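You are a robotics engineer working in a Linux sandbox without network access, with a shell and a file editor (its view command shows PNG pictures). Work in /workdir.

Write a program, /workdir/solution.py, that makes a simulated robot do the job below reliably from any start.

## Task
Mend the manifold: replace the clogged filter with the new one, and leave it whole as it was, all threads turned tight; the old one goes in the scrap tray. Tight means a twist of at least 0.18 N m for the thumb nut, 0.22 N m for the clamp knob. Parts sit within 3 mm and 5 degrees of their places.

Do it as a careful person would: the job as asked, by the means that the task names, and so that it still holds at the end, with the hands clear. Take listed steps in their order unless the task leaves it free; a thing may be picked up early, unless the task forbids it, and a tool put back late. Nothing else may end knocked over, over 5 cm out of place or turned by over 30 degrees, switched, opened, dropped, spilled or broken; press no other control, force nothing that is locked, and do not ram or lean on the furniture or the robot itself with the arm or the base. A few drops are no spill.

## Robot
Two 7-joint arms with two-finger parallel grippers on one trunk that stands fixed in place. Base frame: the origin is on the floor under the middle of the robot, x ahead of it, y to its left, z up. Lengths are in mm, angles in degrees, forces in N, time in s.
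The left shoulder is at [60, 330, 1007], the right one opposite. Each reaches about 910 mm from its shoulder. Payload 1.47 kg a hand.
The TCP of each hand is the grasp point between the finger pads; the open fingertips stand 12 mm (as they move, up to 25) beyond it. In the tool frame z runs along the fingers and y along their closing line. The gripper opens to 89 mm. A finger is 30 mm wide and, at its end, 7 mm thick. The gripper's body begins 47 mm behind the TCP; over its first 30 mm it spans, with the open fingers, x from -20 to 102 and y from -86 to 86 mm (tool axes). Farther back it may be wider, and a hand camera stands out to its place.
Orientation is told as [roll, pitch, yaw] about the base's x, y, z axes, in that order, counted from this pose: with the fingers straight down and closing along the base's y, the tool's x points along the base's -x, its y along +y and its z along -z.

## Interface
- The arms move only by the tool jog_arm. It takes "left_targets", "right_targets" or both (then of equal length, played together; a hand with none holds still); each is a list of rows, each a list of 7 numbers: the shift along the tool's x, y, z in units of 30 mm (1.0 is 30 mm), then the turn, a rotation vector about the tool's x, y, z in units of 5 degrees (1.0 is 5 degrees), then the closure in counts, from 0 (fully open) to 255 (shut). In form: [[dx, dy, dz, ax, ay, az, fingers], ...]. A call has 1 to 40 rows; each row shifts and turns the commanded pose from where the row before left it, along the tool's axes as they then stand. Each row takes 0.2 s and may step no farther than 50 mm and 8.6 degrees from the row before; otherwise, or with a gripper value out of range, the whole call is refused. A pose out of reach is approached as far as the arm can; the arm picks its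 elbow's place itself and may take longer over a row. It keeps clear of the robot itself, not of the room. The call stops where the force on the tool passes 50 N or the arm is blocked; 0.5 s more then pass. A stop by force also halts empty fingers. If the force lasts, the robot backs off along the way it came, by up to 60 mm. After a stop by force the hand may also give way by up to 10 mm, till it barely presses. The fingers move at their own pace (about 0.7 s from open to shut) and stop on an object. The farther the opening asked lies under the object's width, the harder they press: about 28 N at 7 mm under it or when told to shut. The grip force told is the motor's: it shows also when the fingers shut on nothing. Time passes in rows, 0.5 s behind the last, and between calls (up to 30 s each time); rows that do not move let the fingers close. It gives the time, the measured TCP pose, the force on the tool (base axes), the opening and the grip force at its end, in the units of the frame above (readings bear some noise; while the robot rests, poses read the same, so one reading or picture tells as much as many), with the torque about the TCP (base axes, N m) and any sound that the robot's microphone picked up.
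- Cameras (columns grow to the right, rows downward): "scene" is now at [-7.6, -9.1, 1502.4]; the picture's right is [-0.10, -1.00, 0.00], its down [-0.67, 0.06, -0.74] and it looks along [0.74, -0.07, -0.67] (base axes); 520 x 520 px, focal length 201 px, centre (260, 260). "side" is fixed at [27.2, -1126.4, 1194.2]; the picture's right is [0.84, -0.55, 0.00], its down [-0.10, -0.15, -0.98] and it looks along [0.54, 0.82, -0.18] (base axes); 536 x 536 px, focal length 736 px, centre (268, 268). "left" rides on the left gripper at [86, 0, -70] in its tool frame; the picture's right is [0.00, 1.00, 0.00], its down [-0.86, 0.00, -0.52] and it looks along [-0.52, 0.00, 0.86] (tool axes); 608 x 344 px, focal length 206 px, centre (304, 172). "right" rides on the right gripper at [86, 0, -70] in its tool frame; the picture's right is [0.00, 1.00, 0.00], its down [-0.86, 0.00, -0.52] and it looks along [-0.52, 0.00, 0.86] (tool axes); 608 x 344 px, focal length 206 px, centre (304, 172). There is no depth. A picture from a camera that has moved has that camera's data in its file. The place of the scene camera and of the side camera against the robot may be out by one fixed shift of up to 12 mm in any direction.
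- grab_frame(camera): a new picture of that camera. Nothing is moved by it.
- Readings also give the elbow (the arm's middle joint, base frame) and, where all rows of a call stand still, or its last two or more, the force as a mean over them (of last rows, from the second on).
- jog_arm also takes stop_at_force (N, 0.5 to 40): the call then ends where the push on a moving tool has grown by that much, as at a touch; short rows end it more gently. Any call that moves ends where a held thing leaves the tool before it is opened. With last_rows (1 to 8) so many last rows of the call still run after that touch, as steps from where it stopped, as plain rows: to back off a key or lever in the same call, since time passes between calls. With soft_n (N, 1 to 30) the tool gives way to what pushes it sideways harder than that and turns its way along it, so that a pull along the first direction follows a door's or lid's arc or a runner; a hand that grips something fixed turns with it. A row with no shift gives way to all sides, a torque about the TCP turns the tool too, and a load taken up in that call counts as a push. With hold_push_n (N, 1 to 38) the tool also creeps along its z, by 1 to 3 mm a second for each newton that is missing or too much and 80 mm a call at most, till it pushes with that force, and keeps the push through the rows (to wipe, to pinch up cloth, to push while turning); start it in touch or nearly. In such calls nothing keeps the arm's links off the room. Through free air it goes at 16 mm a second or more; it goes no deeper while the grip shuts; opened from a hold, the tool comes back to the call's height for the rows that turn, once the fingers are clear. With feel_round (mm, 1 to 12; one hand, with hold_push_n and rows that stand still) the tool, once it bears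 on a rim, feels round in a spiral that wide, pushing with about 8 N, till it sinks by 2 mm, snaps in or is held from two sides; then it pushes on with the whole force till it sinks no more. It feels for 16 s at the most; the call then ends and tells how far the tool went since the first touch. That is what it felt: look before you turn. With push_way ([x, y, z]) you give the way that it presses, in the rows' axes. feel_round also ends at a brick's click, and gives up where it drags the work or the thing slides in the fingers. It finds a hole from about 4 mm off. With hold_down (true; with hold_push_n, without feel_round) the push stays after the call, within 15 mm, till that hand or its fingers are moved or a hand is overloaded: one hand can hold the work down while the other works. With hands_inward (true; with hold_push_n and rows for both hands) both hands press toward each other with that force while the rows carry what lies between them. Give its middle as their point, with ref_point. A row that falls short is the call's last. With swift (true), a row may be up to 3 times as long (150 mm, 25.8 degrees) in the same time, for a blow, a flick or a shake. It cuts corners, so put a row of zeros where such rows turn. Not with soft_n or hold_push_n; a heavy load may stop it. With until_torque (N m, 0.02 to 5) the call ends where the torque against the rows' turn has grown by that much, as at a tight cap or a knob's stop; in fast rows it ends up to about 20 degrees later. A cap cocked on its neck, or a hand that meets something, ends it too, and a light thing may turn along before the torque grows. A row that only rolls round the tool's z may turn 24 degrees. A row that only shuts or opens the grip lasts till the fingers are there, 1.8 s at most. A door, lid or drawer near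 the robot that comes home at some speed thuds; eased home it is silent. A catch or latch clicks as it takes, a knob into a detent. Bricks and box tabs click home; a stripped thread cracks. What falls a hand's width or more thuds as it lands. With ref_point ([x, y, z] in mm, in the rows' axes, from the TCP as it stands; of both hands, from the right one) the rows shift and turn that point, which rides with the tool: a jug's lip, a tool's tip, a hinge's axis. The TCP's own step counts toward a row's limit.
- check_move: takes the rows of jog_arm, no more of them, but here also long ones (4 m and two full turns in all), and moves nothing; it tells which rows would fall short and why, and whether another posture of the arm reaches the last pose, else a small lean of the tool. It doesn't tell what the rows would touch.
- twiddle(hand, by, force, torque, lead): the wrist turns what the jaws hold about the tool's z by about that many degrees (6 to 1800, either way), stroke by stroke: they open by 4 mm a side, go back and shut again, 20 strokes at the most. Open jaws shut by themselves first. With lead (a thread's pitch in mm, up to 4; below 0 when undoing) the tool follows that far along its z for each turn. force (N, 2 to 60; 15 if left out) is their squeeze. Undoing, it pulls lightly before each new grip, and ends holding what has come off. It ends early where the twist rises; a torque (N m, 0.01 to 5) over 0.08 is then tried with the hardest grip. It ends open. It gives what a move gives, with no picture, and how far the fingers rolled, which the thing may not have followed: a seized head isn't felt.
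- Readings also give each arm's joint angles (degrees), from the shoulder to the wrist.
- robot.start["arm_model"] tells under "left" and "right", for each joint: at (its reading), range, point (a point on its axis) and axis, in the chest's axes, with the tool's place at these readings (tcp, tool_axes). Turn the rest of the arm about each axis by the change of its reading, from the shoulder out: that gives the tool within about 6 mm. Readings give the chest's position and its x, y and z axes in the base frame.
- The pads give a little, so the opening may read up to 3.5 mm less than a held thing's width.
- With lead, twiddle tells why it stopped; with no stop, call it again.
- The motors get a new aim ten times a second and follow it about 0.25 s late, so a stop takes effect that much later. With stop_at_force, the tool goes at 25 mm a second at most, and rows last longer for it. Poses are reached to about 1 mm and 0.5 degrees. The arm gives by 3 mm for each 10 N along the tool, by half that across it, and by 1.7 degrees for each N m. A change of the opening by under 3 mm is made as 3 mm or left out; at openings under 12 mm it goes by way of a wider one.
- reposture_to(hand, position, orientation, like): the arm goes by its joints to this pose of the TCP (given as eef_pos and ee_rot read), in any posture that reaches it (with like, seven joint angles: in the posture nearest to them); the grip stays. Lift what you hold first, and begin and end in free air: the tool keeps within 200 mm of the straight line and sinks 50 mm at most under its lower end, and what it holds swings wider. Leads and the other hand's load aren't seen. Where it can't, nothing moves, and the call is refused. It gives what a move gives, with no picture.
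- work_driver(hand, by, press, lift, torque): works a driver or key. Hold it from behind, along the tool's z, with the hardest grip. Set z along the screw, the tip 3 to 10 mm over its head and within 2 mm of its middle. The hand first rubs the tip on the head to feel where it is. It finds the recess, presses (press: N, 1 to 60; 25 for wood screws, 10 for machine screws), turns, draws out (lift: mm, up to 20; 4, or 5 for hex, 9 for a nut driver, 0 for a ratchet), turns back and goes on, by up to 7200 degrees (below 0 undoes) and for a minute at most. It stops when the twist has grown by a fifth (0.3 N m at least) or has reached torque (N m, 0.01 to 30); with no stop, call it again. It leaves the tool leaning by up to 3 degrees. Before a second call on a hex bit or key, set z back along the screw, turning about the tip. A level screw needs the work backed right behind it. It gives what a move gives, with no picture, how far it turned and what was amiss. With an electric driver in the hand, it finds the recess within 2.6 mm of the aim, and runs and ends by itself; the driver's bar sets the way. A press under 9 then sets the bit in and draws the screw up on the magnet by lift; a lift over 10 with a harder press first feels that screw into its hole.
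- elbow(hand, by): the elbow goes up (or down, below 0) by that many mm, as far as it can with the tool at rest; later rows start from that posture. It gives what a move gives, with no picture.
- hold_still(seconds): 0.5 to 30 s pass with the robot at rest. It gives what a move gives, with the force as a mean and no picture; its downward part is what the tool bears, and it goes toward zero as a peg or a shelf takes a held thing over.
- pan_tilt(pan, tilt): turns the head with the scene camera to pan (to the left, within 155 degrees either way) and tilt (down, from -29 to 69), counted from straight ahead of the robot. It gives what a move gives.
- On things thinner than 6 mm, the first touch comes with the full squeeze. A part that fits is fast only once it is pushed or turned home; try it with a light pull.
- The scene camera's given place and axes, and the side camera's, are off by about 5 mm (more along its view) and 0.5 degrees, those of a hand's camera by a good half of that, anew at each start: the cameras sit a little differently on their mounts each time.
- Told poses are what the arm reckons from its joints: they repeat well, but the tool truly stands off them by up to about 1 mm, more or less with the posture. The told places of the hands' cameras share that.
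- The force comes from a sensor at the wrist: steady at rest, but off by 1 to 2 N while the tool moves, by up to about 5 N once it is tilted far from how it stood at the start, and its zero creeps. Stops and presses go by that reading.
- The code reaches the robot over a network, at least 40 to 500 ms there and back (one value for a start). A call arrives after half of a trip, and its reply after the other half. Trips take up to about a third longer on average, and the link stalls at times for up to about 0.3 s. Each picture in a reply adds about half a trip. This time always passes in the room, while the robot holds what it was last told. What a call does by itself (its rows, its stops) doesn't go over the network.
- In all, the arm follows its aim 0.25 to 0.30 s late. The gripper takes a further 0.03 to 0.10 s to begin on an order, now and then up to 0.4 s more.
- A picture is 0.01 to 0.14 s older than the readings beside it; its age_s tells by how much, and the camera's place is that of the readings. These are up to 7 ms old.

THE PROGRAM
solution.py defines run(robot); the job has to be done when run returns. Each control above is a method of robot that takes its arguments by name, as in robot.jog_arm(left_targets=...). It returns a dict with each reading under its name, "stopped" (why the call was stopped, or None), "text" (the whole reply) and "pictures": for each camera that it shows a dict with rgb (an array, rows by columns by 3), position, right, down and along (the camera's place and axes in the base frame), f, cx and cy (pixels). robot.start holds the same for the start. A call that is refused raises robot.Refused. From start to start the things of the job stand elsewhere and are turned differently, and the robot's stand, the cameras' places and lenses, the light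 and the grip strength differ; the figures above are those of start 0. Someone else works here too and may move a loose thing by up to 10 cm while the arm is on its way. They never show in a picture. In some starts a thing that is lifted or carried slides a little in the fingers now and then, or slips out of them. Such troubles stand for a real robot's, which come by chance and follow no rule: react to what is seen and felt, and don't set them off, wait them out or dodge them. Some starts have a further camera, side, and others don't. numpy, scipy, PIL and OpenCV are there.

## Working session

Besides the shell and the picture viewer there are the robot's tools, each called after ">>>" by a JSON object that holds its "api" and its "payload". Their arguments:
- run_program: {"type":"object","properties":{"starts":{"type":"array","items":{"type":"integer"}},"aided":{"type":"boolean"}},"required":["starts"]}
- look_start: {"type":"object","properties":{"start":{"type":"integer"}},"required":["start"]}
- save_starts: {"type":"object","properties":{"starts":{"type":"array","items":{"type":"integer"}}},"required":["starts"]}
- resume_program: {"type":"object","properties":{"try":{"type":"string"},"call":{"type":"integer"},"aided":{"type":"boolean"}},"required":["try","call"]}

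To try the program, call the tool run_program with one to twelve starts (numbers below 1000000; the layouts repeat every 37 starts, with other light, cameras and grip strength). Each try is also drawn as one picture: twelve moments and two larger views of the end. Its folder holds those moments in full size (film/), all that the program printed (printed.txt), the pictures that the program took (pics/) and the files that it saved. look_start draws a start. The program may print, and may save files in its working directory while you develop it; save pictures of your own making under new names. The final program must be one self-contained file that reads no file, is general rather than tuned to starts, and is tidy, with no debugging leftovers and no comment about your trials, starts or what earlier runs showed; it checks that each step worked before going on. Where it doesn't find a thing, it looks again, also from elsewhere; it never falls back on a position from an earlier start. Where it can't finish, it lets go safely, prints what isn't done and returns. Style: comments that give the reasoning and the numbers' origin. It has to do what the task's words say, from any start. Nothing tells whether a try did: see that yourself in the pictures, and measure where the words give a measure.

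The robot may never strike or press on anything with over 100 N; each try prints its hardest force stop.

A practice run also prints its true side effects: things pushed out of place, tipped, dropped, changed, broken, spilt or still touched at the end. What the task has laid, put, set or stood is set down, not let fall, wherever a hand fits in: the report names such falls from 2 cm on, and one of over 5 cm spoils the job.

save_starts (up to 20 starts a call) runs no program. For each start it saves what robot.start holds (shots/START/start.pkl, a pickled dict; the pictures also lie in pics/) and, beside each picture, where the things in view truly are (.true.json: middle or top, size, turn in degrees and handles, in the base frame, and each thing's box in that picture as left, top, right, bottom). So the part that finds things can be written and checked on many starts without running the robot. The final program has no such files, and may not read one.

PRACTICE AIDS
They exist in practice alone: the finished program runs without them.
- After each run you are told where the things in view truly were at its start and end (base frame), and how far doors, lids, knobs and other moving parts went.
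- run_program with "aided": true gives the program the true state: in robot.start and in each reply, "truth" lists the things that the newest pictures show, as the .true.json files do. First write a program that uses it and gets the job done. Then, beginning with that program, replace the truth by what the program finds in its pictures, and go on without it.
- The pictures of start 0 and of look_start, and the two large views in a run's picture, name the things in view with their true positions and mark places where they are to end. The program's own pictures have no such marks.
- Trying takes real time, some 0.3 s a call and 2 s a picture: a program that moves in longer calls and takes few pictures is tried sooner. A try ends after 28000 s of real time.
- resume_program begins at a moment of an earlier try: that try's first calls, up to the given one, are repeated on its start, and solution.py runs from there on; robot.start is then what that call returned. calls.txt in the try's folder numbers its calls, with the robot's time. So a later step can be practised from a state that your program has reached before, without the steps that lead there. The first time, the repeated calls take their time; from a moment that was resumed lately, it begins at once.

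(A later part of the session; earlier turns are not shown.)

```bash
cd /workdir; cat src/e_scout.py
```

```text
# ---------------------------------------------------------------------------------------
# Finding

class Scout:
    """Moves the hands about the bench and finds things with their cameras."""

    def __init__(self, robot):
        self.hands = [Hand(robot, "left"), Hand(robot, "right")]
        self.main = None                # the hand that works at the post
        self.bench = None

    def nearest(self, point):
        return sorted(self.hands, key=lambda hand: apart(hand.shoulder, point))

    def follow_route(self, hand, goal):
        route = self.bench.route(hand, goal)
        if route is None:
            raise Mishap(f"there is no free way for the {hand.name} hand")
        for pose in route:
            if sweep(hand.pose, pose) > 0.01:
                # Near the bench a part goes slowly, so that it stays upright if it slips.
                slow = hand.held and max(hand.pose.p[2], pose.p[2]) < self.bench.level + 170
                hand.go(pose, pace=18 if slow else 35)

    def send_home(self, hand):
        if sweep(hand.pose, hand.home) > 10:
            self.follow_route(hand, hand.home)

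    def travel(self, hand, goal):
        """Only one hand is over the bench at a time."""
        for other in self.hands:
            if other is not hand:
                self.send_home(other)
        self.follow_route(hand, goal)

    def look(self, hand):
        """Take a picture, and note from it where the loose parts stand now."""
        view = hand.look()
        view.shows = [part for part in list(self.bench.loose)
                      if self.bench.is_stood(part) and self.find(view, part)]
        return view

    def view_of(self, hands, point, distance, bearings=BEARINGS, leans=LEANS, aside=0):
        """A picture with this point ahead of the fingers, from farther off where there is no
        room; None if none of these hands gets there."""
        for more, hand, lean, bearing in product((0, 50, 110), hands, leans, bearings):
            pose = hand.aimed(point, distance + more, bearing, lean, aside)
            if hand.reaches(pose) and self.bench.clearance(hand, pose) >= 8:
                self.travel(hand, pose)
                return self.look(hand)
        return None

    def survey(self):
        """Look down from high up with both hands and find the manifold and what lies about."""
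        for hand in self.hands:
            hand.open_to(6)             # shut fingers hide least of the picture
            hand.take_posture()
        views, level = [], None
        xs, ys = np.arange(350, 1000, 3.0), np.arange(-650, 650, 3.0)
        for ahead, inward in ((630, 70), (550, 150), (590, -30)):
            for hand in self.hands:
                # At a lean of 31 degrees the camera looks straight down.
                hand.go(Pose(hand.shoulder + [ahead, -inward * hand.side, 65], hand.side * 180.0, 31.0))
                views.append(hand.look())
            level = level or bench_height(views)
            found = {part: likeliest(match(view, part, Place(np.append(spot[:2], foot), UP), 20)
                                     for view in views
                                     for spot in spots_of(view, part, xs, ys, foot + part.height))
                     for part, foot in ((KNOB, level + KNOB.seat), (NEW_FILTER, level))}
            tray = find_tray(views, xs, ys, level)
            missing = [part.name for part in found if found[part][0] < SEEN]
            missing += ["scrap tray"] * (tray is None)
            if not missing:
                break
        else:
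            raise Trouble("could not find the " + " or the ".join(missing))
        post = found[KNOB][1].foot - KNOB.seat * UP
        self.bench = Bench(post, tray, find_leaflet(views, post, ys), find_edge(views, post, ys))
        self.bench.note(NEW_FILTER, found[NEW_FILTER][1])
        self.main = self.nearest(post)[0]
        for hand in self.nearest(post):
            self.calibrate(hand)

    def calibrate(self, hand):
        """Find the camera's true mount by looking at the knob from several sides.

        The told mount is off by several mm, and the parts go onto the post with 0.4 mm of
        play. For the main hand this also gives the post's place as that arm reckons it."""
        bench, is_main = self.bench, hand is self.main
        hand.open_to(62)
        # (distance, bearing, leans, aside): the views off to the sides show the camera's
        # error along its axis; those round the upright tool show the rest.
        plan = [(110, 180, (25, 35, 45), 0), (60, 180, (15, 35, 45), -45), (60, 180, (15, 35, 45), 45)]
        plan += [(32, bearing, (0,), 0) for bearing in (300, 180, 60) if is_main]
        guess, doubt = bench.on_post(STACK_TOP).foot, np.full(3, 10.0 if is_main else 1.0)
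        sights = []

        def misfit(x):
            misses = []
            for view, pixel in sights:
                view.mount(x[3:])
                misses += list((view.project(x[:3]) - pixel) / 0.25)
            # The mount is told to about 2 mm (5 along the view) and 0.3 degrees.
            return [*misses, *((x[:3] - guess) / doubt), *(x[3:] / [2, 2, 5, 0.3, 0.3, 0.3])]

        def solve():
            """Adopt the best fit, unless something misses by over six times its scatter."""
            x = least_squares(misfit, np.append(guess, hand.camera_error)).x
            if np.abs(misfit(x)).max() > 6:
                return False
            hand.camera_error = x[3:]
            if is_main:
                bench.post = x[:3] - STACK_TOP * UP
            return True

        for distance, bearing, leans, aside in plan:
            for turn in (0, -15, 15):
                view = self.view_of([hand], bench.on_post(STACK_TOP).foot, distance, [bearing + turn], leans, aside)
                likeness, place = match(view, KNOB_FROM_ABOVE, bench.on_post(KNOB.seat), 25) if view else (0, None)
                if likeness > SURE:
                    sights.append((view, view.project(place.foot + KNOB.height * UP)))
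                    if solve():
                        break
                    sights.pop()
        if not is_main:
            return
        if len(sights) < len(plan) - 1:
            raise Trouble("could not measure where the post stands")

        # Pictures give the height to a millimetre or two; the washer needs better, so feel it.
        hand.open_to(14)
        above = hand.aimed(bench.on_post(STACK_TOP).foot, fingertip(14) + 7, 60, 0)
        hand.go(above)
        if hand.go(raised(above, -14), pace=0.7, touch=3):
            raise Trouble("the clamp knob is not where it was seen")
        guess[2], doubt[2] = hand.p[2] - fingertip(hand.opening), 0.1
        hand.go(above)
        if not solve():
            raise Trouble("the pictures of the manifold disagree with each other")
        bench.loose[NEW_FILTER].foot[2] = bench.level
        bench.tray[2] = bench.level + TRAY_FLOOR

    def find(self, view, part):
        """Whether a loose part shows upright, at its last place or moved; notes where."""
        bench, last = self.bench, self.bench.loose[part]
        there, place = match(view, part, last, 8)
        likeness = there
        if there < SEEN:
            # Someone may have moved it by 100 mm. Or else it is merely hidden, so nothing is
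            # taken for it that could be a bit of another thing, such as a red port cap.
            spots = bench.spots(view, part, last.foot, 130, part.patches[0][1],
                                lambda spot: bench.is_in_sight(spot, view, but=part))
            results = (match(view, part, Place(np.append(spot[:2], bench.level), UP), 12 + part.radius)
                       for spot in spots)
            likeness, place = likeliest(r for r in results if bench.is_vacant(r[1].foot, but=part))
        if likeness > SURE:
            bench.note(part, place)
        return there > SEEN or likeness > SURE

    def sight(self, part):
        """Whether a loose part still stands at or near its last place."""
        centre = middle(part, self.bench.loose[part])
        view = self.view_of(self.nearest(centre), centre, 150, leans=LEANS[1:])
        return view is not None and part in view.shows

    def seen_on_post(self, view, part):
        span = (ROD_TOP - part.seat) / 2 + 3
        return match(view, part, self.bench.on_post((ROD_TOP + part.seat) / 2), span, UP[None])

    def suspects(self, part):
        """Points at which a lost part may be: its last place, and then whatever looks like
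        it in pictures from farther and farther round."""
        bench = self.bench
        last = middle(part, bench.place_of(part))
        yield last
        below = np.append(last[:2], bench.level)
        outlooks = [(below, BEARINGS)]
        outlooks += [(below + reach * heading(angle), BEARINGS[turn:])
                     for reach, turn in ((110, 0), (260, 5)) for angle in (0, 90, 180, 270)]
        for point, bearings in outlooks:
            view = self.view_of(self.nearest(point), point, 200, bearings, LEANS[1:])
            if view:
                spots = bench.spots(view, part, point, 350, (part.radius + part.height / 2) / 2,
                                    lambda spot: bench.is_vacant(spot, but=part))
                results = [fit([view], part, spot, 10 + part.height / 3, bench.level) for spot in spots]
                results.append(self.seen_on_post(view, part))
                for likeness, place in sorted(results, key=lambda result: -result[0]):
                    if likeness > 0.4:
                        yield middle(part, place)

    def examine(self, part, centre):
        """Look at this point from two sides; gives (likeness, place) of the part there."""
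        views = []
        for side in (-1, 1):
            bearings = sorted(BEARINGS, key=lambda bearing: abs(bearing - 180 - 45 * side))[:5]
            views.append(self.view_of(self.nearest(centre), centre, 45 + part.height / 2,
                                      bearings, aside=35 * side))
        if None in views:
            return 0, None
        likeness, place = fit(views, part, centre, 15 + part.height / 4, self.bench.level)
        if not self.bench.is_vacant(middle(part, place), but=part):
            likeness = 0
        # On the post a part has but one way to move, which makes that match the surer one.
        (first, upper), (second, lower) = (self.seen_on_post(view, part) for view in views)
        threaded = np.sqrt(first * second)
        if abs(upper.foot[2] - lower.foot[2]) < 4 and threaded > max(likeness - 0.1, 0.45):
            return max(threaded, likeness), Place((upper.foot + lower.foot) / 2, UP)
        return likeness, place

    def locate(self, part):
        """Find a part that is not where it should be, whichever way it lies, and note that."""
        for hand in self.hands:
            hand.open_to(70)
        tried, best = [], (0.45, None)      # a faint likeness will do if there is no better
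        for centre in self.suspects(part):
            if all(np.linalg.norm(centre - other) > 12 for other in tried):
                tried.append(centre)
                best = likeliest([best, self.examine(part, centre)])
                if best[0] > SURE:
                    break
        if best[1] is None:
            raise Trouble(f"could not find the {part.name}")
        self.bench.note(part, best[1])
```

```bash
cd /workdir; cat src/f_job.py; cat dev/hook.py dev/build.sh dev/tr.sh dev/inject.py dev/ed.py
```

```text
# ---------------------------------------------------------------------------------------
# The job

STROKE = 270            # one stroke of the wrist ...
ADVANCE = 0.75          # ... moves a part this far: the threads are right-handed, 1 mm a turn
# What proves a thread tight, as (so many readings, so far over the twist asked for). The wrist
# reads to 0.03 N m and the seat's friction takes up to 0.1, hence the first, wide margin. On
# the small nut the fingers slip at about 0.3 N m; then many lower readings have to do.
PROOFS = ((2, 0.14), (8, 0.07), (20, 0.0))
CARRY = 40              # parts travel just above the tray's rim, where a slip does little harm
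# Rings of sideways offsets to try when a part catches on the post. The bores have 0.4 mm of
# play and the post's ends are chamfered, so rings 0.8 mm apart leave no gaps.
SEARCH = [[np.zeros(3)]] * 2 + [[0.8 * n * heading(angle) for angle in np.arange(0, 360, 60 / n)]
                                for n in (1, 2, 3)]


class Job(Scout):
    """Takes the parts and puts them."""

    def __init__(self, robot):
        super().__init__(robot)
        self.missed = []                # grasps that have failed on the present part
        self.seen_when_taken = None

    # Which grips suit a purpose

    def suits_post(self, part, hand, lean):
        """Threads need an upright tool, and so do flat parts, which have no wall to lean on."""
        steepest = LEANS[-1] if part.height > 30 else 0
        return (hand is self.main and -1 < lean < steepest + 1 and hand.can_lift(
            part, self.bench.on_post(part.seat).foot, lean, ROD_TOP + 10 - part.seat))

    def suits_tray(self, part, hand, lean):
        return -1 < lean < LEANS[-1] + 1 and hand.can_lift(part, self.bench.tray, lean, 110)

    # Taking

    def best_grasp(self, part, suits, opening):
        """The best way to take a loose part, as (hand, bearing, lean, the part's place)."""
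        place = self.bench.loose[part]
        ends = [place]
        if is_reversible(part) and not stands(place):
            ends.append(Place(place.foot + part.height * place.axis, -place.axis))
        best, least = None, np.inf
        for hand, lean, bearing, place in product(self.hands, range(LEAST_LEAN, MOST_LEAN, 10), BEARINGS, ends):
            grasp = hand.grasping(part, place, bearing, lean)
            axis = place.axis @ attitude(grasp.yaw, lean)
            # The fingers must close across the part's axis, to within 15 degrees.
            if abs(axis[1]) > 0.26 or not (hand.reaches(grasp) and hand.reaches(raised(grasp, 50))):
                continue
            tilt, lean_to_put = way_to_put(part, upright_at(axis))
            # In order of weight: room for the fingers, getting the part upright, a grip that
            # need not be changed, one that has not failed yet, and an easy posture.
            cost = (3 * tilt + 120 * (not suits(part, hand, upright_at(axis)))
                    + 80 * sum(other is hand and sweep(grasp, pose) < 50 for other, pose in self.missed)
                    + (lean ** 2 + lean_to_put ** 2) / 60 + abs(bearing - 180) / 30
                    + apart(hand.shoulder, grasp.p) / 200)
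            if cost < least:
                room = self.bench.working_room(hand, grasp, opening, part)
                cost += 25 * max(6 - room, 0) + max(15 - room, 0)
            if cost < least:
                best, least = (hand, bearing, lean, place), cost
        if best is None:
            raise Trouble(f"the {part.name} is out of reach")
        return best

    def measure(self, hand, part, bearing, lean):
        """The exact place of a part that stands on the bench, or None if it does not.

        A picture tells precisely where a part is across the view, but less so along it. So
        take two from close by, a quarter turn apart, and trust each where it is good."""
        last = self.bench.loose[part]
        sideways = sorted(BEARINGS, key=lambda other: abs(abs(other - bearing) - 90))[:8]
        views, weights, weighted = [], np.zeros((2, 2)), np.zeros(2)
        for bearings, leans in ((sideways, LEANS), ([bearing], [lean])):
            view = self.view_of([hand], last.foot + part.height * UP, 36 + abs(lean) / 2, bearings, leans)
            if view:
                likeness, place = match(view, part, last, 8)
                if likeness < SEEN:
                    return None
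                views.insert(0, view)
                across = unit(np.cross(UP, last.foot - view.eye))[:2]
                weight = np.outer(across, across) + 0.05 * np.eye(2)
                weights, weighted = weights + weight, weighted + weight @ place.foot[:2]
        if not views:
            return last
        # A knob that has tipped toward the camera looks much like one that stands.
        _, place = fit(views, part, middle(part, last), 8, last.foot[2])
        if stands(place):
            place = Place(np.append(np.linalg.solve(weights, weighted), last.foot[2]), UP)
        self.bench.note(part, place)
        return place if stands(place) else None

    def pick(self, part, suits):
        """Take a loose part, with a grip that suits if there is one; gives the hand, or None."""
        bench, opening = self.bench, 2 * part.radius + 20
        hand, bearing, lean, place = self.best_grasp(part, suits, opening)
        grasp, stood = hand.grasping(part, place, bearing, lean), bench.is_stood(part)
        self.missed.append((hand, grasp))
        still_free = bench.watch(hand, grasp, opening, part)
        hand.open_to(opening)
        place = self.measure(hand, part, bearing, lean) if stood else place
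        if place is None or not still_free():
            return None
        grasp = hand.grasping(part, place, bearing, lean)
        above = bench.clear_above(hand, hand.above(grasp, 8 + (part.bite if stood else 2 * part.radius)), 6)
        self.travel(hand, above)
        if hand.go(raised(grasp, 5), pace=3, touch=6):
            # A fallen part's height is known to 3 mm only, so feel for what it lies on.
            if not hand.go(raised(grasp, 0 if stood else -3), pace=0.8, touch=3):
                hand.go(raised(hand.pose, fingertip(2 * part.radius) - fingertip(opening) + 0.5))
                place = place._replace(foot=place.foot + (hand.p[2] - grasp.p[2]) * UP)
            if hand.grip(part, place):
                self.missed.pop()
                return self.lift(hand)
        hand.open_to(opening)
        hand.go(above)
        return None

    def take_off(self, part, suits):
        """Take the top part off the post; gives the hand, or None."""
        hand, place = self.main, self.bench.place_of(part)
        leans = [lean for lean in LEANS if self.suits_post(part, hand, lean)]
        if not leans:
            raise Trouble("the manifold is out of reach")
        lean = min(leans, key=lambda lean: not suits(part, hand, lean))
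        grasp = hand.grasping(part, place, 180 - STROKE / 2 * hand.side * (part in TIGHT), lean)
        above = hand.above(grasp, self.rise_over_post(part, lean))
        self.travel(hand, above)
        hand.open_to(2 * part.radius + 14)
        if (hand.go(raised(grasp, 2), pace=4, touch=6) and hand.go(grasp)
                and (self.unscrew(hand, part) if part in TIGHT else hand.grip(part, place))):
            return self.lift(hand)
        hand.open_to(2 * part.radius + 14)
        hand.go(above)
        return None

    def rise_over_post(self, part, lean):
        """From the grasp of a part on the post to 8 mm above everything there."""
        return max(ROD_TOP - self.bench.stack[part] - part.height, 0) + part.bite + 8 + lean / 3

    def lift(self, hand):
        """Raise the part that has just been gripped off the bench, or off the post."""
        part, place = hand.held.part, hand.held_place()
        self.bench.forget(part)
        self.seen_when_taken = self.seen_in_hand(hand.look())
        threaded = apart(middle(part, place), self.bench.post) < part.radius + 5
        rise = self.bench.level + (ROD_TOP + 12 if threaded else CARRY) - lowest(part, place)
        if not hand.go(hand.above(hand.pose, max(rise, 15)), pace=5, touch=15):
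            raise Mishap(f"the {part.name} is caught")
        self.check_grip(hand)
        return hand

    def seen_in_hand(self, view):
        """How far above its reckoned place the held part shows; not a number if it does not."""
        place = view.hand.held_place()
        likeness, seen = match(view, view.hand.held.part, place, 12, place.axis[None])
        return (seen.foot - place.foot) @ place.axis if likeness > 0.3 else np.nan

    def check_grip(self, hand):
        """Look whether the part has slid down in the fingers, and allow for that."""
        view = self.look(hand)
        slide = self.seen_in_hand(view) - self.seen_when_taken
        if abs(slide) > 1.5:            # two pictures of an unmoved part agree to about 1 mm
            hand.held = hand.held._replace(foot=hand.held.foot + slide * attitude(0, hand.held.lean)[2])
        return view

    # Threads

    def comes_up(self, hand, unloaded):
        """Pull lightly at the held part; True if it follows, else the pull is let off again."""
        low = hand.pose._replace(p=np.append(hand.pose.p[:2], hand.p[2]))
        # The arm gives 3 mm to 10 N, so a part on its thread holds 4 mm back with about 10 N.
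        hand.go(raised(low, 4), bound=True)
        if hand.p[2] - low.p[2] > 2 and unloaded - hand.force[2] < 3:
            return True
        hand.go(low, bound=True)
        return False

    def unscrew(self, hand, part):
        """Undo a thread stroke by stroke; True with the part free in the hand."""
        start, first = hand.pose, self.bench.stack[part]
        for stroke in range(int(3 * THREAD / ADVANCE)):
            height = max(min(first + ADVANCE * stroke, landing(part) + 1), first)
            hand.go(raised(start, height - first))
            unloaded = hand.force[2]
            if not hand.grip(part, self.bench.on_post(height)):
                return False
            hand.roll(STROKE, ADVANCE)
            if height > landing(part) - 2 and self.comes_up(hand, unloaded):
                return True
            hand.open_to(2 * part.radius + 12)
            hand.roll(-STROKE)
        raise Trouble(f"the {part.name} does not come off its thread")

    def screw_tight(self, hand, part):
        """Run the held part down its thread and tighten it; False if the thread does not take."""
        first, unloaded, zero = hand.pose.yaw, hand.force[2], hand.twist
        twists, small_steps = [0], 0
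        for stroke in range(int(2 * THREAD / ADVANCE)):
            sunk = min(ADVANCE * (stroke + 1), THREAD)
            # The first strokes press 1 mm (3 N) ahead so that the thread takes. The last go at
            # 40 degrees a second, and so overrun a stop by 10 degrees, or about 0.07 N m.
            sink, pace = ADVANCE + (stroke < 2), 23.9 if sunk < THREAD - 1 else 8
            while (left := hand.pose.yaw - first + STROKE) > 1 and len(twists) < 200:
                if small_steps:
                    free = hand.roll(-min(left, 3 if twists[-1] < 0.2 else 1.5))
                else:
                    free = hand.roll(-left, -sink * left / STROKE, pace, until_torque=0.1)
                twists.append(hand.twist - zero)
                if any(sum(twist > TIGHT[part] + margin for twist in twists) >= count
                       for count, margin in PROOFS):
                    return True
                small_steps = 3 if not free or twists[-1] > 0.06 else max(small_steps - 1, 0)
            if stroke == 1 and self.comes_up(hand, unloaded):
                return False
            hand.open_to(2 * part.radius + 12)
            hand.roll(first - hand.pose.yaw)
            place = self.bench.on_post(landing(part) - sunk)
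            hand.go(hand.grasping(part, place, 180, 0)._replace(yaw=first))
            unloaded, zero = hand.force[2], hand.twist
            if not hand.grip(part, place):
                raise Dropped(hand, part, place)
        raise Trouble(f"the {part.name} does not come tight")

    # Putting

    def carry(self, hand, goal):
        """Carry the held part to the goal. It has to be high only next to the post, so on
        its way to or from there it passes a low point just clear of the manifold."""
        post = self.bench.post
        for near, far in ((hand.pose, goal), (goal, hand.pose)):
            if apart(near.p, post) < 40 and apart(far.p, post) > 140:
                spot = post + min(apart(far.p, post), 160) * unit((far.p - post) * [1, 1, 0])
                low = raised(hand.touching_down(spot, near.yaw, near.lean), CARRY)
                if hand.reaches(low):
                    self.travel(hand, self.bench.clear_above(hand, low, 10))
        self.travel(hand, goal)

    def pose_to_put(self, hand, spot, lean, yaw):
        """The pose, nearest to this yaw, in which the held part has room to come down on the
        spot; None if that is out of reach."""
        yaws = sorted((hand.yaw_for(spot, bearing) for bearing in BEARINGS), key=lambda other: abs(other - yaw))
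        poses = (hand.touching_down(spot, other, lean) for other in yaws)
        return max((pose for pose in poses if hand.reaches(pose) and hand.reaches(raised(pose, 60))),
                   key=lambda pose: min(self.bench.working_room(hand, pose, hand.opening + 20, None), 15),
                   default=None)

    def free_spot(self, hand, suits):
        """Where and in which pose to put the held part, so that a grip that suits can take it."""
        part = hand.held.part
        tilt, lean = way_to_put(part, hand.held.lean)
        # A part that takes another turn to stand is laid near the shoulder and in line with
        # it, where the wrist can lean farthest.
        pull = 3 if tilt else 0.5
        for spot in self.bench.free_spots(part, lambda spots: apart(spots, hand.p)
                                          + pull * apart(spots, hand.shoulder)):
            if hand.can_lift(part, spot, lean, 60) and any(
                    other.can_lift(part, spot, way, 120) and suits(part, other, way)
                    for other, way in product(self.hands, LEANS)):
                pose = self.pose_to_put(hand, spot, lean, hand.yaw_for(spot, 180) if tilt else hand.pose.yaw)
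                if pose:
                    return spot, pose
        raise Trouble(f"there is no room to put the {part.name} down")

    def set_down(self, hand, spot):
        """Let the held part down on the spot; True if it touched within 7 mm of that level."""
        start, pose = hand.pose, hand.touching_down(spot, hand.pose.yaw, hand.pose.lean)
        if (hand.go(raised(pose, 7), pace=5, touch=6)
                and not hand.go(raised(pose, -7), pace=0.8, touch=3)):
            self.leave(hand, hand.held.part, hand.held_place())
            return True
        hand.go(start, pace=10)
        self.check_grip(hand)
        return False

    def leave(self, hand, part, place):
        """Open the fingers and rise from a part that was last held at this place."""
        self.bench.presume(part, place)
        hand.let_go(part, part.bite + 25)

    def release(self, hand):
        """Let the held part straight down onto whatever is under it, and leave it there."""
        hand.take_stock()
        height = lowest(hand.held.part, hand.held_place()) - self.bench.level
        hand.go(raised(hand.pose, -height - 15), pace=2, touch=4, bound=True)
        self.leave(hand, hand.held.part, hand.held_place())

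    def park(self, hand, suits):
        """Put the held part on the bench; True if it is then seen standing there."""
        part = hand.held.part
        for _ in range(4):
            spot, pose = self.free_spot(hand, suits)
            still_free = self.bench.watch(hand, pose, hand.opening + 20, None)
            self.carry(hand, self.bench.clear_above(hand, raised(pose, CARRY), 10))
            self.check_grip(hand)
            if still_free() and self.bench.gap(spot[None]) > part.radius + 10 and self.set_down(hand, spot):
                return part in self.look(hand).shows
        raise Mishap(f"could not stand the {part.name} on the bench")

    def put_in_tray(self, hand):
        """Stand the held part in the tray, after looking whether that has been moved."""
        bench, part, height = self.bench, hand.held.part, CARRY + 3
        for _ in range(5):
            pose = self.pose_to_put(hand, bench.tray, hand.held.lean, hand.pose.yaw)
            if pose is None:
                return False
            self.carry(hand, hand.above(pose, height))
            xs, ys = (np.arange(-240, 240, 3.0) + c for c in bench.tray[:2])
            tray = find_tray([self.check_grip(hand)], xs, ys, bench.level)
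            if tray is None:
                height += 60            # look again from higher up
                continue
            moved, bench.tray, height = apart(tray, bench.tray), tray, CARRY + 3
            # The tray leaves the fingers 25 mm to spare each way.
            if moved < 15 and self.set_down(hand, np.append(hand.held_place().foot[:2], tray[2])):
                return self.find(self.look(hand), part) and bench.in_tray(part)
        return False

    def thread_on(self, hand, yaw):
        """Feel the held part down the post; True once it is seated, or screwed tight."""
        bench, part, height = self.bench, hand.held.part, ROD_TOP + 3
        for offsets in SEARCH:
            self.check_grip(hand)
            for offset in offsets:
                hand.go(hand.carrying(bench.on_post(height).foot + offset, yaw))
                hand.go(hand.carrying(bench.on_post(landing(part) - 6).foot + offset, yaw),
                        pace=1.0 if height - landing(part) < 60 else 1.5, touch=5, bound=True)
                height = hand.held_place().foot[2] - bench.level
                if height < landing(part) + 2 and (part not in TIGHT or self.screw_tight(hand, part)):
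                    return True
                height += 2.5
                hand.go(raised(hand.pose, 2.5), bound=True)
        return False

    def put_on_post(self, hand):
        """Bring the held part onto the post; True if it is then seen on its seat."""
        bench, part = self.bench, hand.held.part
        yaw = hand.yaw_for(bench.post, 180 + STROKE / 2 * hand.side * (part in TIGHT))
        self.carry(hand, hand.carrying(bench.on_post(ROD_TOP + 15).foot, yaw))
        if not self.thread_on(hand, yaw):
            self.lift(hand)
            return False
        bench.stack[part] = part.seat
        hand.let_go(part, self.rise_over_post(part, hand.pose.lean))
        likeness, place = match(self.look(hand), part, bench.place_of(part), 12, UP[None])
        if likeness < 0.45 or place.foot[2] > bench.level + part.seat + 3:
            self.locate(part)
        return bench.stack.get(part) == part.seat

    # The whole

    def bring(self, part, suits, put):
        """Take a part from wherever it is and put it; without put, stand it on the bench.
        Taken askew, or with a grip that does not suit, it is stood up and taken anew."""
        bench, lost, self.missed = self.bench, False, []
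        for _ in range(12):
            try:
                if not lost and part in bench.loose:
                    lost = not self.sight(part)
                if lost:
                    self.locate(part)
                    if put == self.put_in_tray and bench.in_tray(part):
                        return
                lost, exact = True, part in bench.stack or bench.is_stood(part)
                hand = self.take_off(part, suits) if part in bench.stack else self.pick(part, suits)
                if hand and put and exact and suits(part, hand, hand.held.lean) and put(hand):
                    return
                if hand and hand.held and self.park(hand, suits):
                    if not put:
                        return
                    lost = False
            except Dropped as dropped:
                print(f"Note: {dropped}.")
                self.leave(dropped.hand, part, dropped.place)
            except Mishap as mishap:
                print(f"Note: {mishap}.")
                lost = True
                for hand in self.hands:
                    if hand.held:
                        self.release(hand)
        raise Trouble(f"could not handle the {part.name}")

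    def steps(self):
        """The job's steps in their order, as (words, method, arguments)."""
        return [("find the things on the bench", self.survey, ()),
                *((f"take off the {part.name}", self.bring, (part, self.suits_post, None))
                  for part in COVERS),
                ("put the clogged filter in the scrap tray", self.bring,
                 (OLD_FILTER, self.suits_tray, self.put_in_tray)),
                *((f"fit the {part.name}", self.bring, (part, self.suits_post, self.put_on_post))
                  for part in (NEW_FILTER, *COVERS[::-1]))]

    def withdraw(self, hand):
        """Put down whatever the hand still holds, and draw it clear of the bench."""
        if self.bench:
            if hand.held:
                self.release(hand)
            self.send_home(hand)


def run(robot):
    job = Job(robot)
    steps = job.steps()
    try:
        while steps:
            _, method, arguments = steps[0]
            method(*arguments)
            steps.pop(0)
    except (Trouble, robot.Refused) as trouble:
        print(f"Stopped: {trouble}.")
        print("Not done: " + "; ".join(words for words, _, _ in steps) + ".")
    for hand in job.hands:
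        try:
            job.withdraw(hand)
        except (Trouble, robot.Refused) as trouble:
            print(f"The {hand.name} hand is not drawn back: {trouble}.")


# ======== development tracing ========
import pickle as _pk, traceback as _tb, time as _time
_T = {"t": 0.0, "truth": None, "stack": [], "n": 0, "known": {}}
_LOG, _VIEWS = [], []
def _fmt(x):
    if isinstance(x, Part): return x.name
    if isinstance(x, Hand): return x.name
    if isinstance(x, View): return f"view{x.index}"
    if isinstance(x, (float, np.floating)): return f"{x:.2f}"
    if isinstance(x, np.ndarray): return "[" + " ".join(f"{v:.2f}" for v in x.ravel()[:6]) + "]"
    if isinstance(x, (tuple, list)): return "(" + ",".join(_fmt(v) for v in x[:6]) + ")"
    if callable(x): return "fn"
    return str(x)
def _log(s): _LOG.append(f"{_T['t']:7.1f} #{_T['n']:<4d}" + " " * len(_T["stack"]) + s)
class _Robot:
    def __init__(s, r): s.r = r; s.start = r.start; s.Refused = r.Refused
    def __getattr__(s, k):
        def call(**a):
            rep = getattr(s.r, k)(**a); _T["n"] += 1
            _T["t"] = rep.get("time_s", _T["t"])
            for _h in ("left", "right"): _T[_h] = rep.get(_h + "_finger_force"); _T[_h + "j"] = rep.get(_h + "_joint angles")
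            if k == "grab_frame":
                _T["pic"] = rep["pictures"][a["camera"]]; _T["truth"] = rep.get("truth")
                for t in rep.get("truth") or []:
                    c = np.array(t.get("centre", t.get("top"))); o = _T["known"].get(t["name"])
                    if o is None or np.abs(o[0] - c).max() > 0.5 or o[1] != t.get("tilt"): _log(f"  TRUTH {t['name']} {c.tolist()} tilt {t.get('tilt')}")
                    _T["known"][t["name"]] = c, t.get("tilt")
            if rep.get("stopped") and "as much as was asked" not in rep["stopped"] and "amount asked" not in rep["stopped"]: _log(f"  STOP {rep.get('stopped')}")
            for ln in rep.get("text", "").split("\n"):
                if any(w in ln.lower() for w in ("sound", "heard", "thud", "crack", "click", "microph")): _log("  SOUND " + ln[:200])
            return rep
        return call
def _wrap(owner, name, after=None):
    f = getattr(owner, name)
    def g(*a, **k):
        head = name + "(" + ",".join([_fmt(x) for x in a if not isinstance(x, Job)] + [f"{q}={_fmt(v)}" for q, v in k.items()]) + ")"
        if owner is not Hand: _log("> " + head)
        _T["stack"].append(name + ":" + "/".join(x.name for x in a if isinstance(x, Part)))
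        try: r = f(*a, **k)
        except Exception as e:
            _T["stack"].pop(); _log(f"! {head} {type(e).__name__} {e}"); raise
        _T["stack"].pop()
        extra = after(*a) if after else ""
        if owner is Hand or r is not None or extra: _log(("< " + name if owner is not Hand else head) + f" = {_fmt(r)} {extra}")
        return r
    setattr(owner, name, g)
def _state(h, *a): return f"err {_fmt(h.p - h.pose.p)} z {h.p[2]:.1f} yaw {h.pose.yaw:.0f} F {_fmt(h.force)} M {h.twist:.3f} w {h.opening} g {_T.get(h.name)} J {[int(x) for x in _T.get(h.name + 'j') or []]}"
for _n in ("go", "roll", "grip"): _wrap(Hand, _n, _state)
for _n in [n for n in vars(Job) if not n.startswith("_") and n not in ("suits_post", "suits_tray", "rise_over_post", "pose_to_put", "steps", "seen_in_hand")]: _wrap(Job, _n)
for _n in ("sight", "examine"): _wrap(Scout, _n)
_wrap(Scout, "locate", lambda j, p: f"{'stack' if p in j.bench.stack else 'loose'} middle {_fmt(middle(p, j.bench.place_of(p)))} axis {_fmt(j.bench.place_of(p).axis)}")
_wrap(Scout, "calibrate", lambda j, h: f"post {_fmt(j.bench.post)} cam {_fmt(h.camera_error)}")
_wrap(Scout, "survey", lambda j: f"post {_fmt(j.bench.post)} tray {_fmt(j.bench.tray)} leaflet {_fmt(j.bench.leaflet)} edge {_fmt(j.bench.edge)}")
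_fit = fit
def fit(views, part, centre, span, level):
    _T["quiet"] = True
    try: r = _fit(views, part, centre, span, level)
    finally: _T["quiet"] = False
    _log(f"  fit {_fmt(views)} {part.name} from {_fmt(centre)}: {r[0]:.2f} middle {_fmt(middle(part, r[1]))} axis {_fmt(r[1].axis)}")
    return r
_init = View.__init__
def _vinit(s, picture, hand):
    _init(s, picture, hand); s.index = len(_VIEWS)
    _VIEWS.append(dict(pic=picture, p=hand.p, R=hand.R, hand=hand.name, opening=hand.opening, at=hand.camera_at, axes=hand.camera_axes, err=hand.camera_error.copy(),
                       truth=_T["truth"], stack=list(_T["stack"]), held=hand.held and (hand.held.part.name, hand.held.foot, hand.held.lean), t=_T["t"], call=_T["n"], matches=[],
                       post=None if _T["job"].bench is None else _T["job"].bench.post.copy()))
    _log(f"view{s.index} {hand.name}")
View.__init__ = _vinit
_match = match
def match(view, part, place, span, directions=LEVEL):
    r = _match(view, part, place, span, directions)
    if _T.get("quiet"): return r
    _VIEWS[view.index]["matches"].append((part.name, tuple(place), span, directions, r[0], tuple(r[1])))
    if (r[0] > 0.45 and (span != 8 or _T["stack"][-1].split(":")[0] not in ("check_grip", "park") or np.linalg.norm(r[1].foot - place.foot) > 6)) or len(directions) == 1 or _T["stack"][-1].startswith("measure"): _log(f"  match view{view.index} {part.name} {r[0]:.2f} at {_fmt(r[1].foot)} axis {_fmt(r[1].axis)} moved {_fmt(r[1].foot - place.foot)}")
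    return r
_jinit = Job.__init__
def _ji(s, robot): _T["job"] = s; _jinit(s, robot)
Job.__init__ = _ji
_run = run
def run(robot):
    t0 = _time.process_time()
    try: _run(_Robot(robot))
    except Exception: print(_tb.format_exc()[-900:])
    finally:
        open("trace.txt", "w").write("\n".join(_LOG) + "\n"); _pk.dump(_VIEWS, open("views.pkl", "wb"))
        print(f"t {_T['t']} calls {_T['n']} views {len(_VIEWS)} cpu {_time.process_time() - t0:.0f}")
#!/bin/bash
cd /workdir
cat src/*.py > dev/sol.py
if [ "$1" = final ]; then cp dev/sol.py solution.py; else cat dev/sol.py dev/hook.py $1 > solution.py; fi
python3 -c "exec(open('solution.py').read())" && wc -l dev/sol.py
#!/bin/bash
# tr.sh run from to [width]
awk -v a=$2 -v b=$3 '{n=substr($2,2)+0; if (n>=a && n<=b) print}' /workdir/runs/$1/trace.txt | grep -vE "match view|view[0-9]+ (left|right)|check_grip|> (best_grasp|free_spot|carry)" | cut -c9- | sed -E 's/ = True err/ T/; s/ = False err/ F/; s/\.([0-9])[0-9]/.\1/g; s/,pace=[0-9.]+//; s/,fn//g; s/ z [0-9.]+ yaw -?[0-9]+//; s/ M -?[0-9.]+//; s/ g [0-9.]+//' | awk '{$1=$1};1' | cut -c1-${4:-125}

_go_inject = Hand.go
_I = {"rng": None, "n": 0, "left": 5}
def _inject(h, pose, **k):
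    b = _T["job"].bench
    if _I["rng"] is None: _I["rng"] = np.random.default_rng(int(abs(sum(h.robot.start["left_eef_pos"]) * 1000)) + 1)
    rng = _I["rng"]
    if (h.held and b and _I["left"] and not k.get("touch") and apart(h.pose.p, pose.p) > 90 and min(apart(h.pose.p, b.post), apart(pose.p, b.post)) < 40
            and rng.random() < 0.42):
        _I["left"] -= 1; u = rng.uniform(0.05, 0.95); a = h.pose
        _go_inject(h, between(a, pose, u), **k)
        held, closure = h.held, h.closure
        print(f"inject {held.part.name} {apart(h.p, b.post):.0f} off #{_T['n']}", end="; "); _log("INJECT")
        h.held = None; h.closure = closure - 45
        _go_inject(h, between(a, pose, min(u + 0.15, 1.05)), pace=12)
        h.held, h.closure = held, closure
        h.play([])
    return _go_inject(h, pose, **k)
Hand.go = _inject
def sub(f, a, b, n=1):
    s = open(f).read(); assert s.count(a) >= 1, (f, a); assert n != 1 or s.count(a) == 1, (f, a, s.count(a)); open(f, 'w').write(s.replace(a, b))
A, V, H, B, S, J = ('/workdir/src/%s.py' % n for n in ('a_head', 'b_vision', 'c_hand', 'd_bench', 'e_scout', 'f_job'))
```

```bash
cd /workdir; ls runs | tail -30; cat runs/058_start56/printed.txt | cut -c1-600; grep -nE "> (bring|locate|thread_on|take_off|pick|put_on_post|park)|< (locate|thread_on|put_on_post|park)|^ *[0-9.]+ #[0-9]+ +! (screw|bring|thread)|INJECT|TRUTH thumb" runs/058_start56/trace.txt | awk -F: '{print $2}' | cut -c1-170 | awk '{$1=$1};1' | sed -n '40,120p'
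```

```text
052_start30
053_start37
053_start38
053_start39
053_start40
053_start41
053_start42
053_start43
053_start44
053_start45
053_start46
053_start47
053_start48
057_start42
057_start54
057_start69
058_start42
058_start49
058_start50
058_start51
058_start52
058_start53
058_start54
058_start55
058_start56
058_start57
058_start58
058_start59
059_start58
060_start51
inject end disc 125 off #227; Note: the end disc slipped from the fingers.
inject new filter 81 off #301; Note: the new filter slipped from the fingers.
inject end disc 142 off #408; Note: the end disc slipped from the fingers.
inject thumb nut 116 off #476; Note: the thumb nut slipped from the fingers.
inject thumb nut 37 off #504; Note: the thumb nut slipped from the fingers.
Note: the thumb nut slipped from the fingers.
Note: the thumb nut slipped from the fingers.
Note: the thumb nut slipped from the fingers.
Note: the thumb nut slipped from the fingers.
Note: the thumb nut slipped from the fingers.
Note: the thumb nut slipped from the fingers.
Stopped: could not handle the thumb nut.
Not done: fit the thumb nut; fit the filter bowl; fit the fiber washer; fit the clamp knob.
t 8274.1 calls 3562 views 207 cpu 71
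570.4 #332 > park(right,fn)
583.7 #339 < park = False
583.7 #339 > locate(new filter)
592.7 #346 < locate = None loose middle [630.63 -489.25 754.03] axis [-0.97 0.26 0.00]
592.7 #346 > pick(new filter,fn)
608.9 #354 > park(right,fn)
620.7 #361 < park = True
623.2 #363 > pick(new filter,fn)
644.6 #377 > put_on_post(right)
651.9 #380 > thread_on(right,-163.95)
670.0 #384 < thread_on = True
673.5 #387 < put_on_post = True
673.5 #387 > bring(end disc,fn,fn)
678.6 #391 > pick(end disc,fn)
699.5 #405 > put_on_post(right)
704.5 #408 INJECT
709.9 #412 > locate(end disc)
732.9 #429 < locate = None loose middle [699.90 -316.17 743.03] axis [0.00 0.00 1.00]
732.9 #429 > pick(end disc,fn)
753.0 #443 > put_on_post(right)
759.3 #446 > thread_on(right,-163.95)
773.1 #450 < thread_on = True
776.3 #453 < put_on_post = True
776.3 #453 > bring(thumb nut,fn,fn)
781.4 #457 > pick(thumb nut,fn)
799.5 #469 TRUTH thumb nut [639.0, -380.0, 746.0] tilt 0
802.3 #471 TRUTH thumb nut [639.0, -380.0, 785.0] tilt 0
802.3 #471 > put_on_post(right)
812.8 #476 INJECT
818.1 #480 > locate(thumb nut)
824.4 #485 TRUTH thumb nut [663.0, -265.0, 745.0] tilt 0
831.0 #489 < locate = None loose middle [663.40 -265.06 745.53] axis [0.00 0.00 1.00]
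831.0 #489 > pick(thumb nut,fn)
847.0 #500 TRUTH thumb nut [663.0, -265.0, 746.0] tilt 0
849.9 #502 TRUTH thumb nut [663.0, -264.0, 786.0] tilt 0
849.9 #502 > put_on_post(right)
858.2 #504 INJECT
864.1 #508 > locate(thumb nut)
869.5 #513 TRUTH thumb nut [563.0, -255.0, 745.0] tilt 180
889.1 #525 < locate = None loose middle [563.15 -255.06 745.53] axis [0.00 0.00 1.00]
889.1 #525 > pick(thumb nut,fn)
911.3 #539 TRUTH thumb nut [563.0, -256.0, 746.0] tilt 180
913.9 #541 TRUTH thumb nut [563.0, -255.0, 785.0] tilt 180
913.9 #541 > put_on_post(right)
922.8 #544 > thread_on(right,-28.95)
922.8 #545 TRUTH thumb nut [690.0, -150.0, 915.0] tilt 180
950.4 #557 TRUTH thumb nut [690.0, -150.0, 867.0] tilt 180
975.8 #568 TRUTH thumb nut [689.0, -150.0, 867.0] tilt 180
1200.1 #661 ! screw_tight(right,thumb nut) Dropped the thumb nut slipped from the fingers
1200.1 #661 ! thread_on(right,-28.95) Dropped the thumb nut slipped from the fingers
1202.9 #663 > locate(thumb nut)
1208.4 #667 TRUTH thumb nut [690.0, -150.0, 859.0] tilt 180
1211.9 #669 < locate = None stack middle [689.81 -148.94 859.53] axis [0.00 0.00 1.00]
1211.9 #669 > take_off(thumb nut,fn)
1291.3 #708 TRUTH thumb nut [689.0, -150.0, 865.0] tilt 180
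1294.2 #710 TRUTH thumb nut [690.0, -150.0, 908.0] tilt 180
1294.2 #710 > put_on_post(right)
1295.5 #711 > thread_on(right,-28.95)
1295.5 #712 TRUTH thumb nut [690.0, -150.0, 910.0] tilt 180
1323.0 #724 TRUTH thumb nut [689.0, -150.0, 867.0] tilt 180
1349.2 #735 TRUTH thumb nut [690.0, -150.0, 867.0] tilt 180
1508.7 #796 TRUTH thumb nut [690.0, -149.0, 867.0] tilt 180
1823.4 #917 TRUTH thumb nut [690.0, -151.0, 866.0] tilt 179
2302.3 #1101 < thread_on = False
2302.3 #1102 TRUTH thumb nut [690.0, -151.0, 867.0] tilt 179
2305.1 #1104 TRUTH thumb nut [690.0, -152.0, 908.0] tilt 180
2305.1 #1104 < put_on_post = False
2305.1 #1104 > park(right,fn)
2311.0 #1108 TRUTH thumb nut [641.0, -379.0, 781.0] tilt 180
2318.1 #1113 TRUTH thumb nut [641.0, -379.0, 745.0] tilt 180
2318.1 #1113 < park = True
2322.5 #1115 > pick(thumb nut,fn)
2340.8 #1127 TRUTH thumb nut [641.0, -380.0, 746.0] tilt 180
2343.4 #1129 TRUTH thumb nut [641.0, -380.0, 784.0] tilt 180
2343.4 #1129 > put_on_post(right)
2354.7 #1134 > thread_on(right,-28.95)
2354.7 #1135 TRUTH thumb nut [690.0, -151.0, 915.0] tilt 180
2382.1 #1147 TRUTH thumb nut [690.0, -150.0, 867.0] tilt 180
2561.8 #1219 TRUTH thumb nut [689.0, -150.0, 867.0] tilt 179
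2878.8 #1340 TRUTH thumb nut [690.0, -150.0, 867.0] tilt 180
2937.3 #1374 ! screw_tight(right,thumb nut) Dropped the thumb nut slipped from the fingers
```

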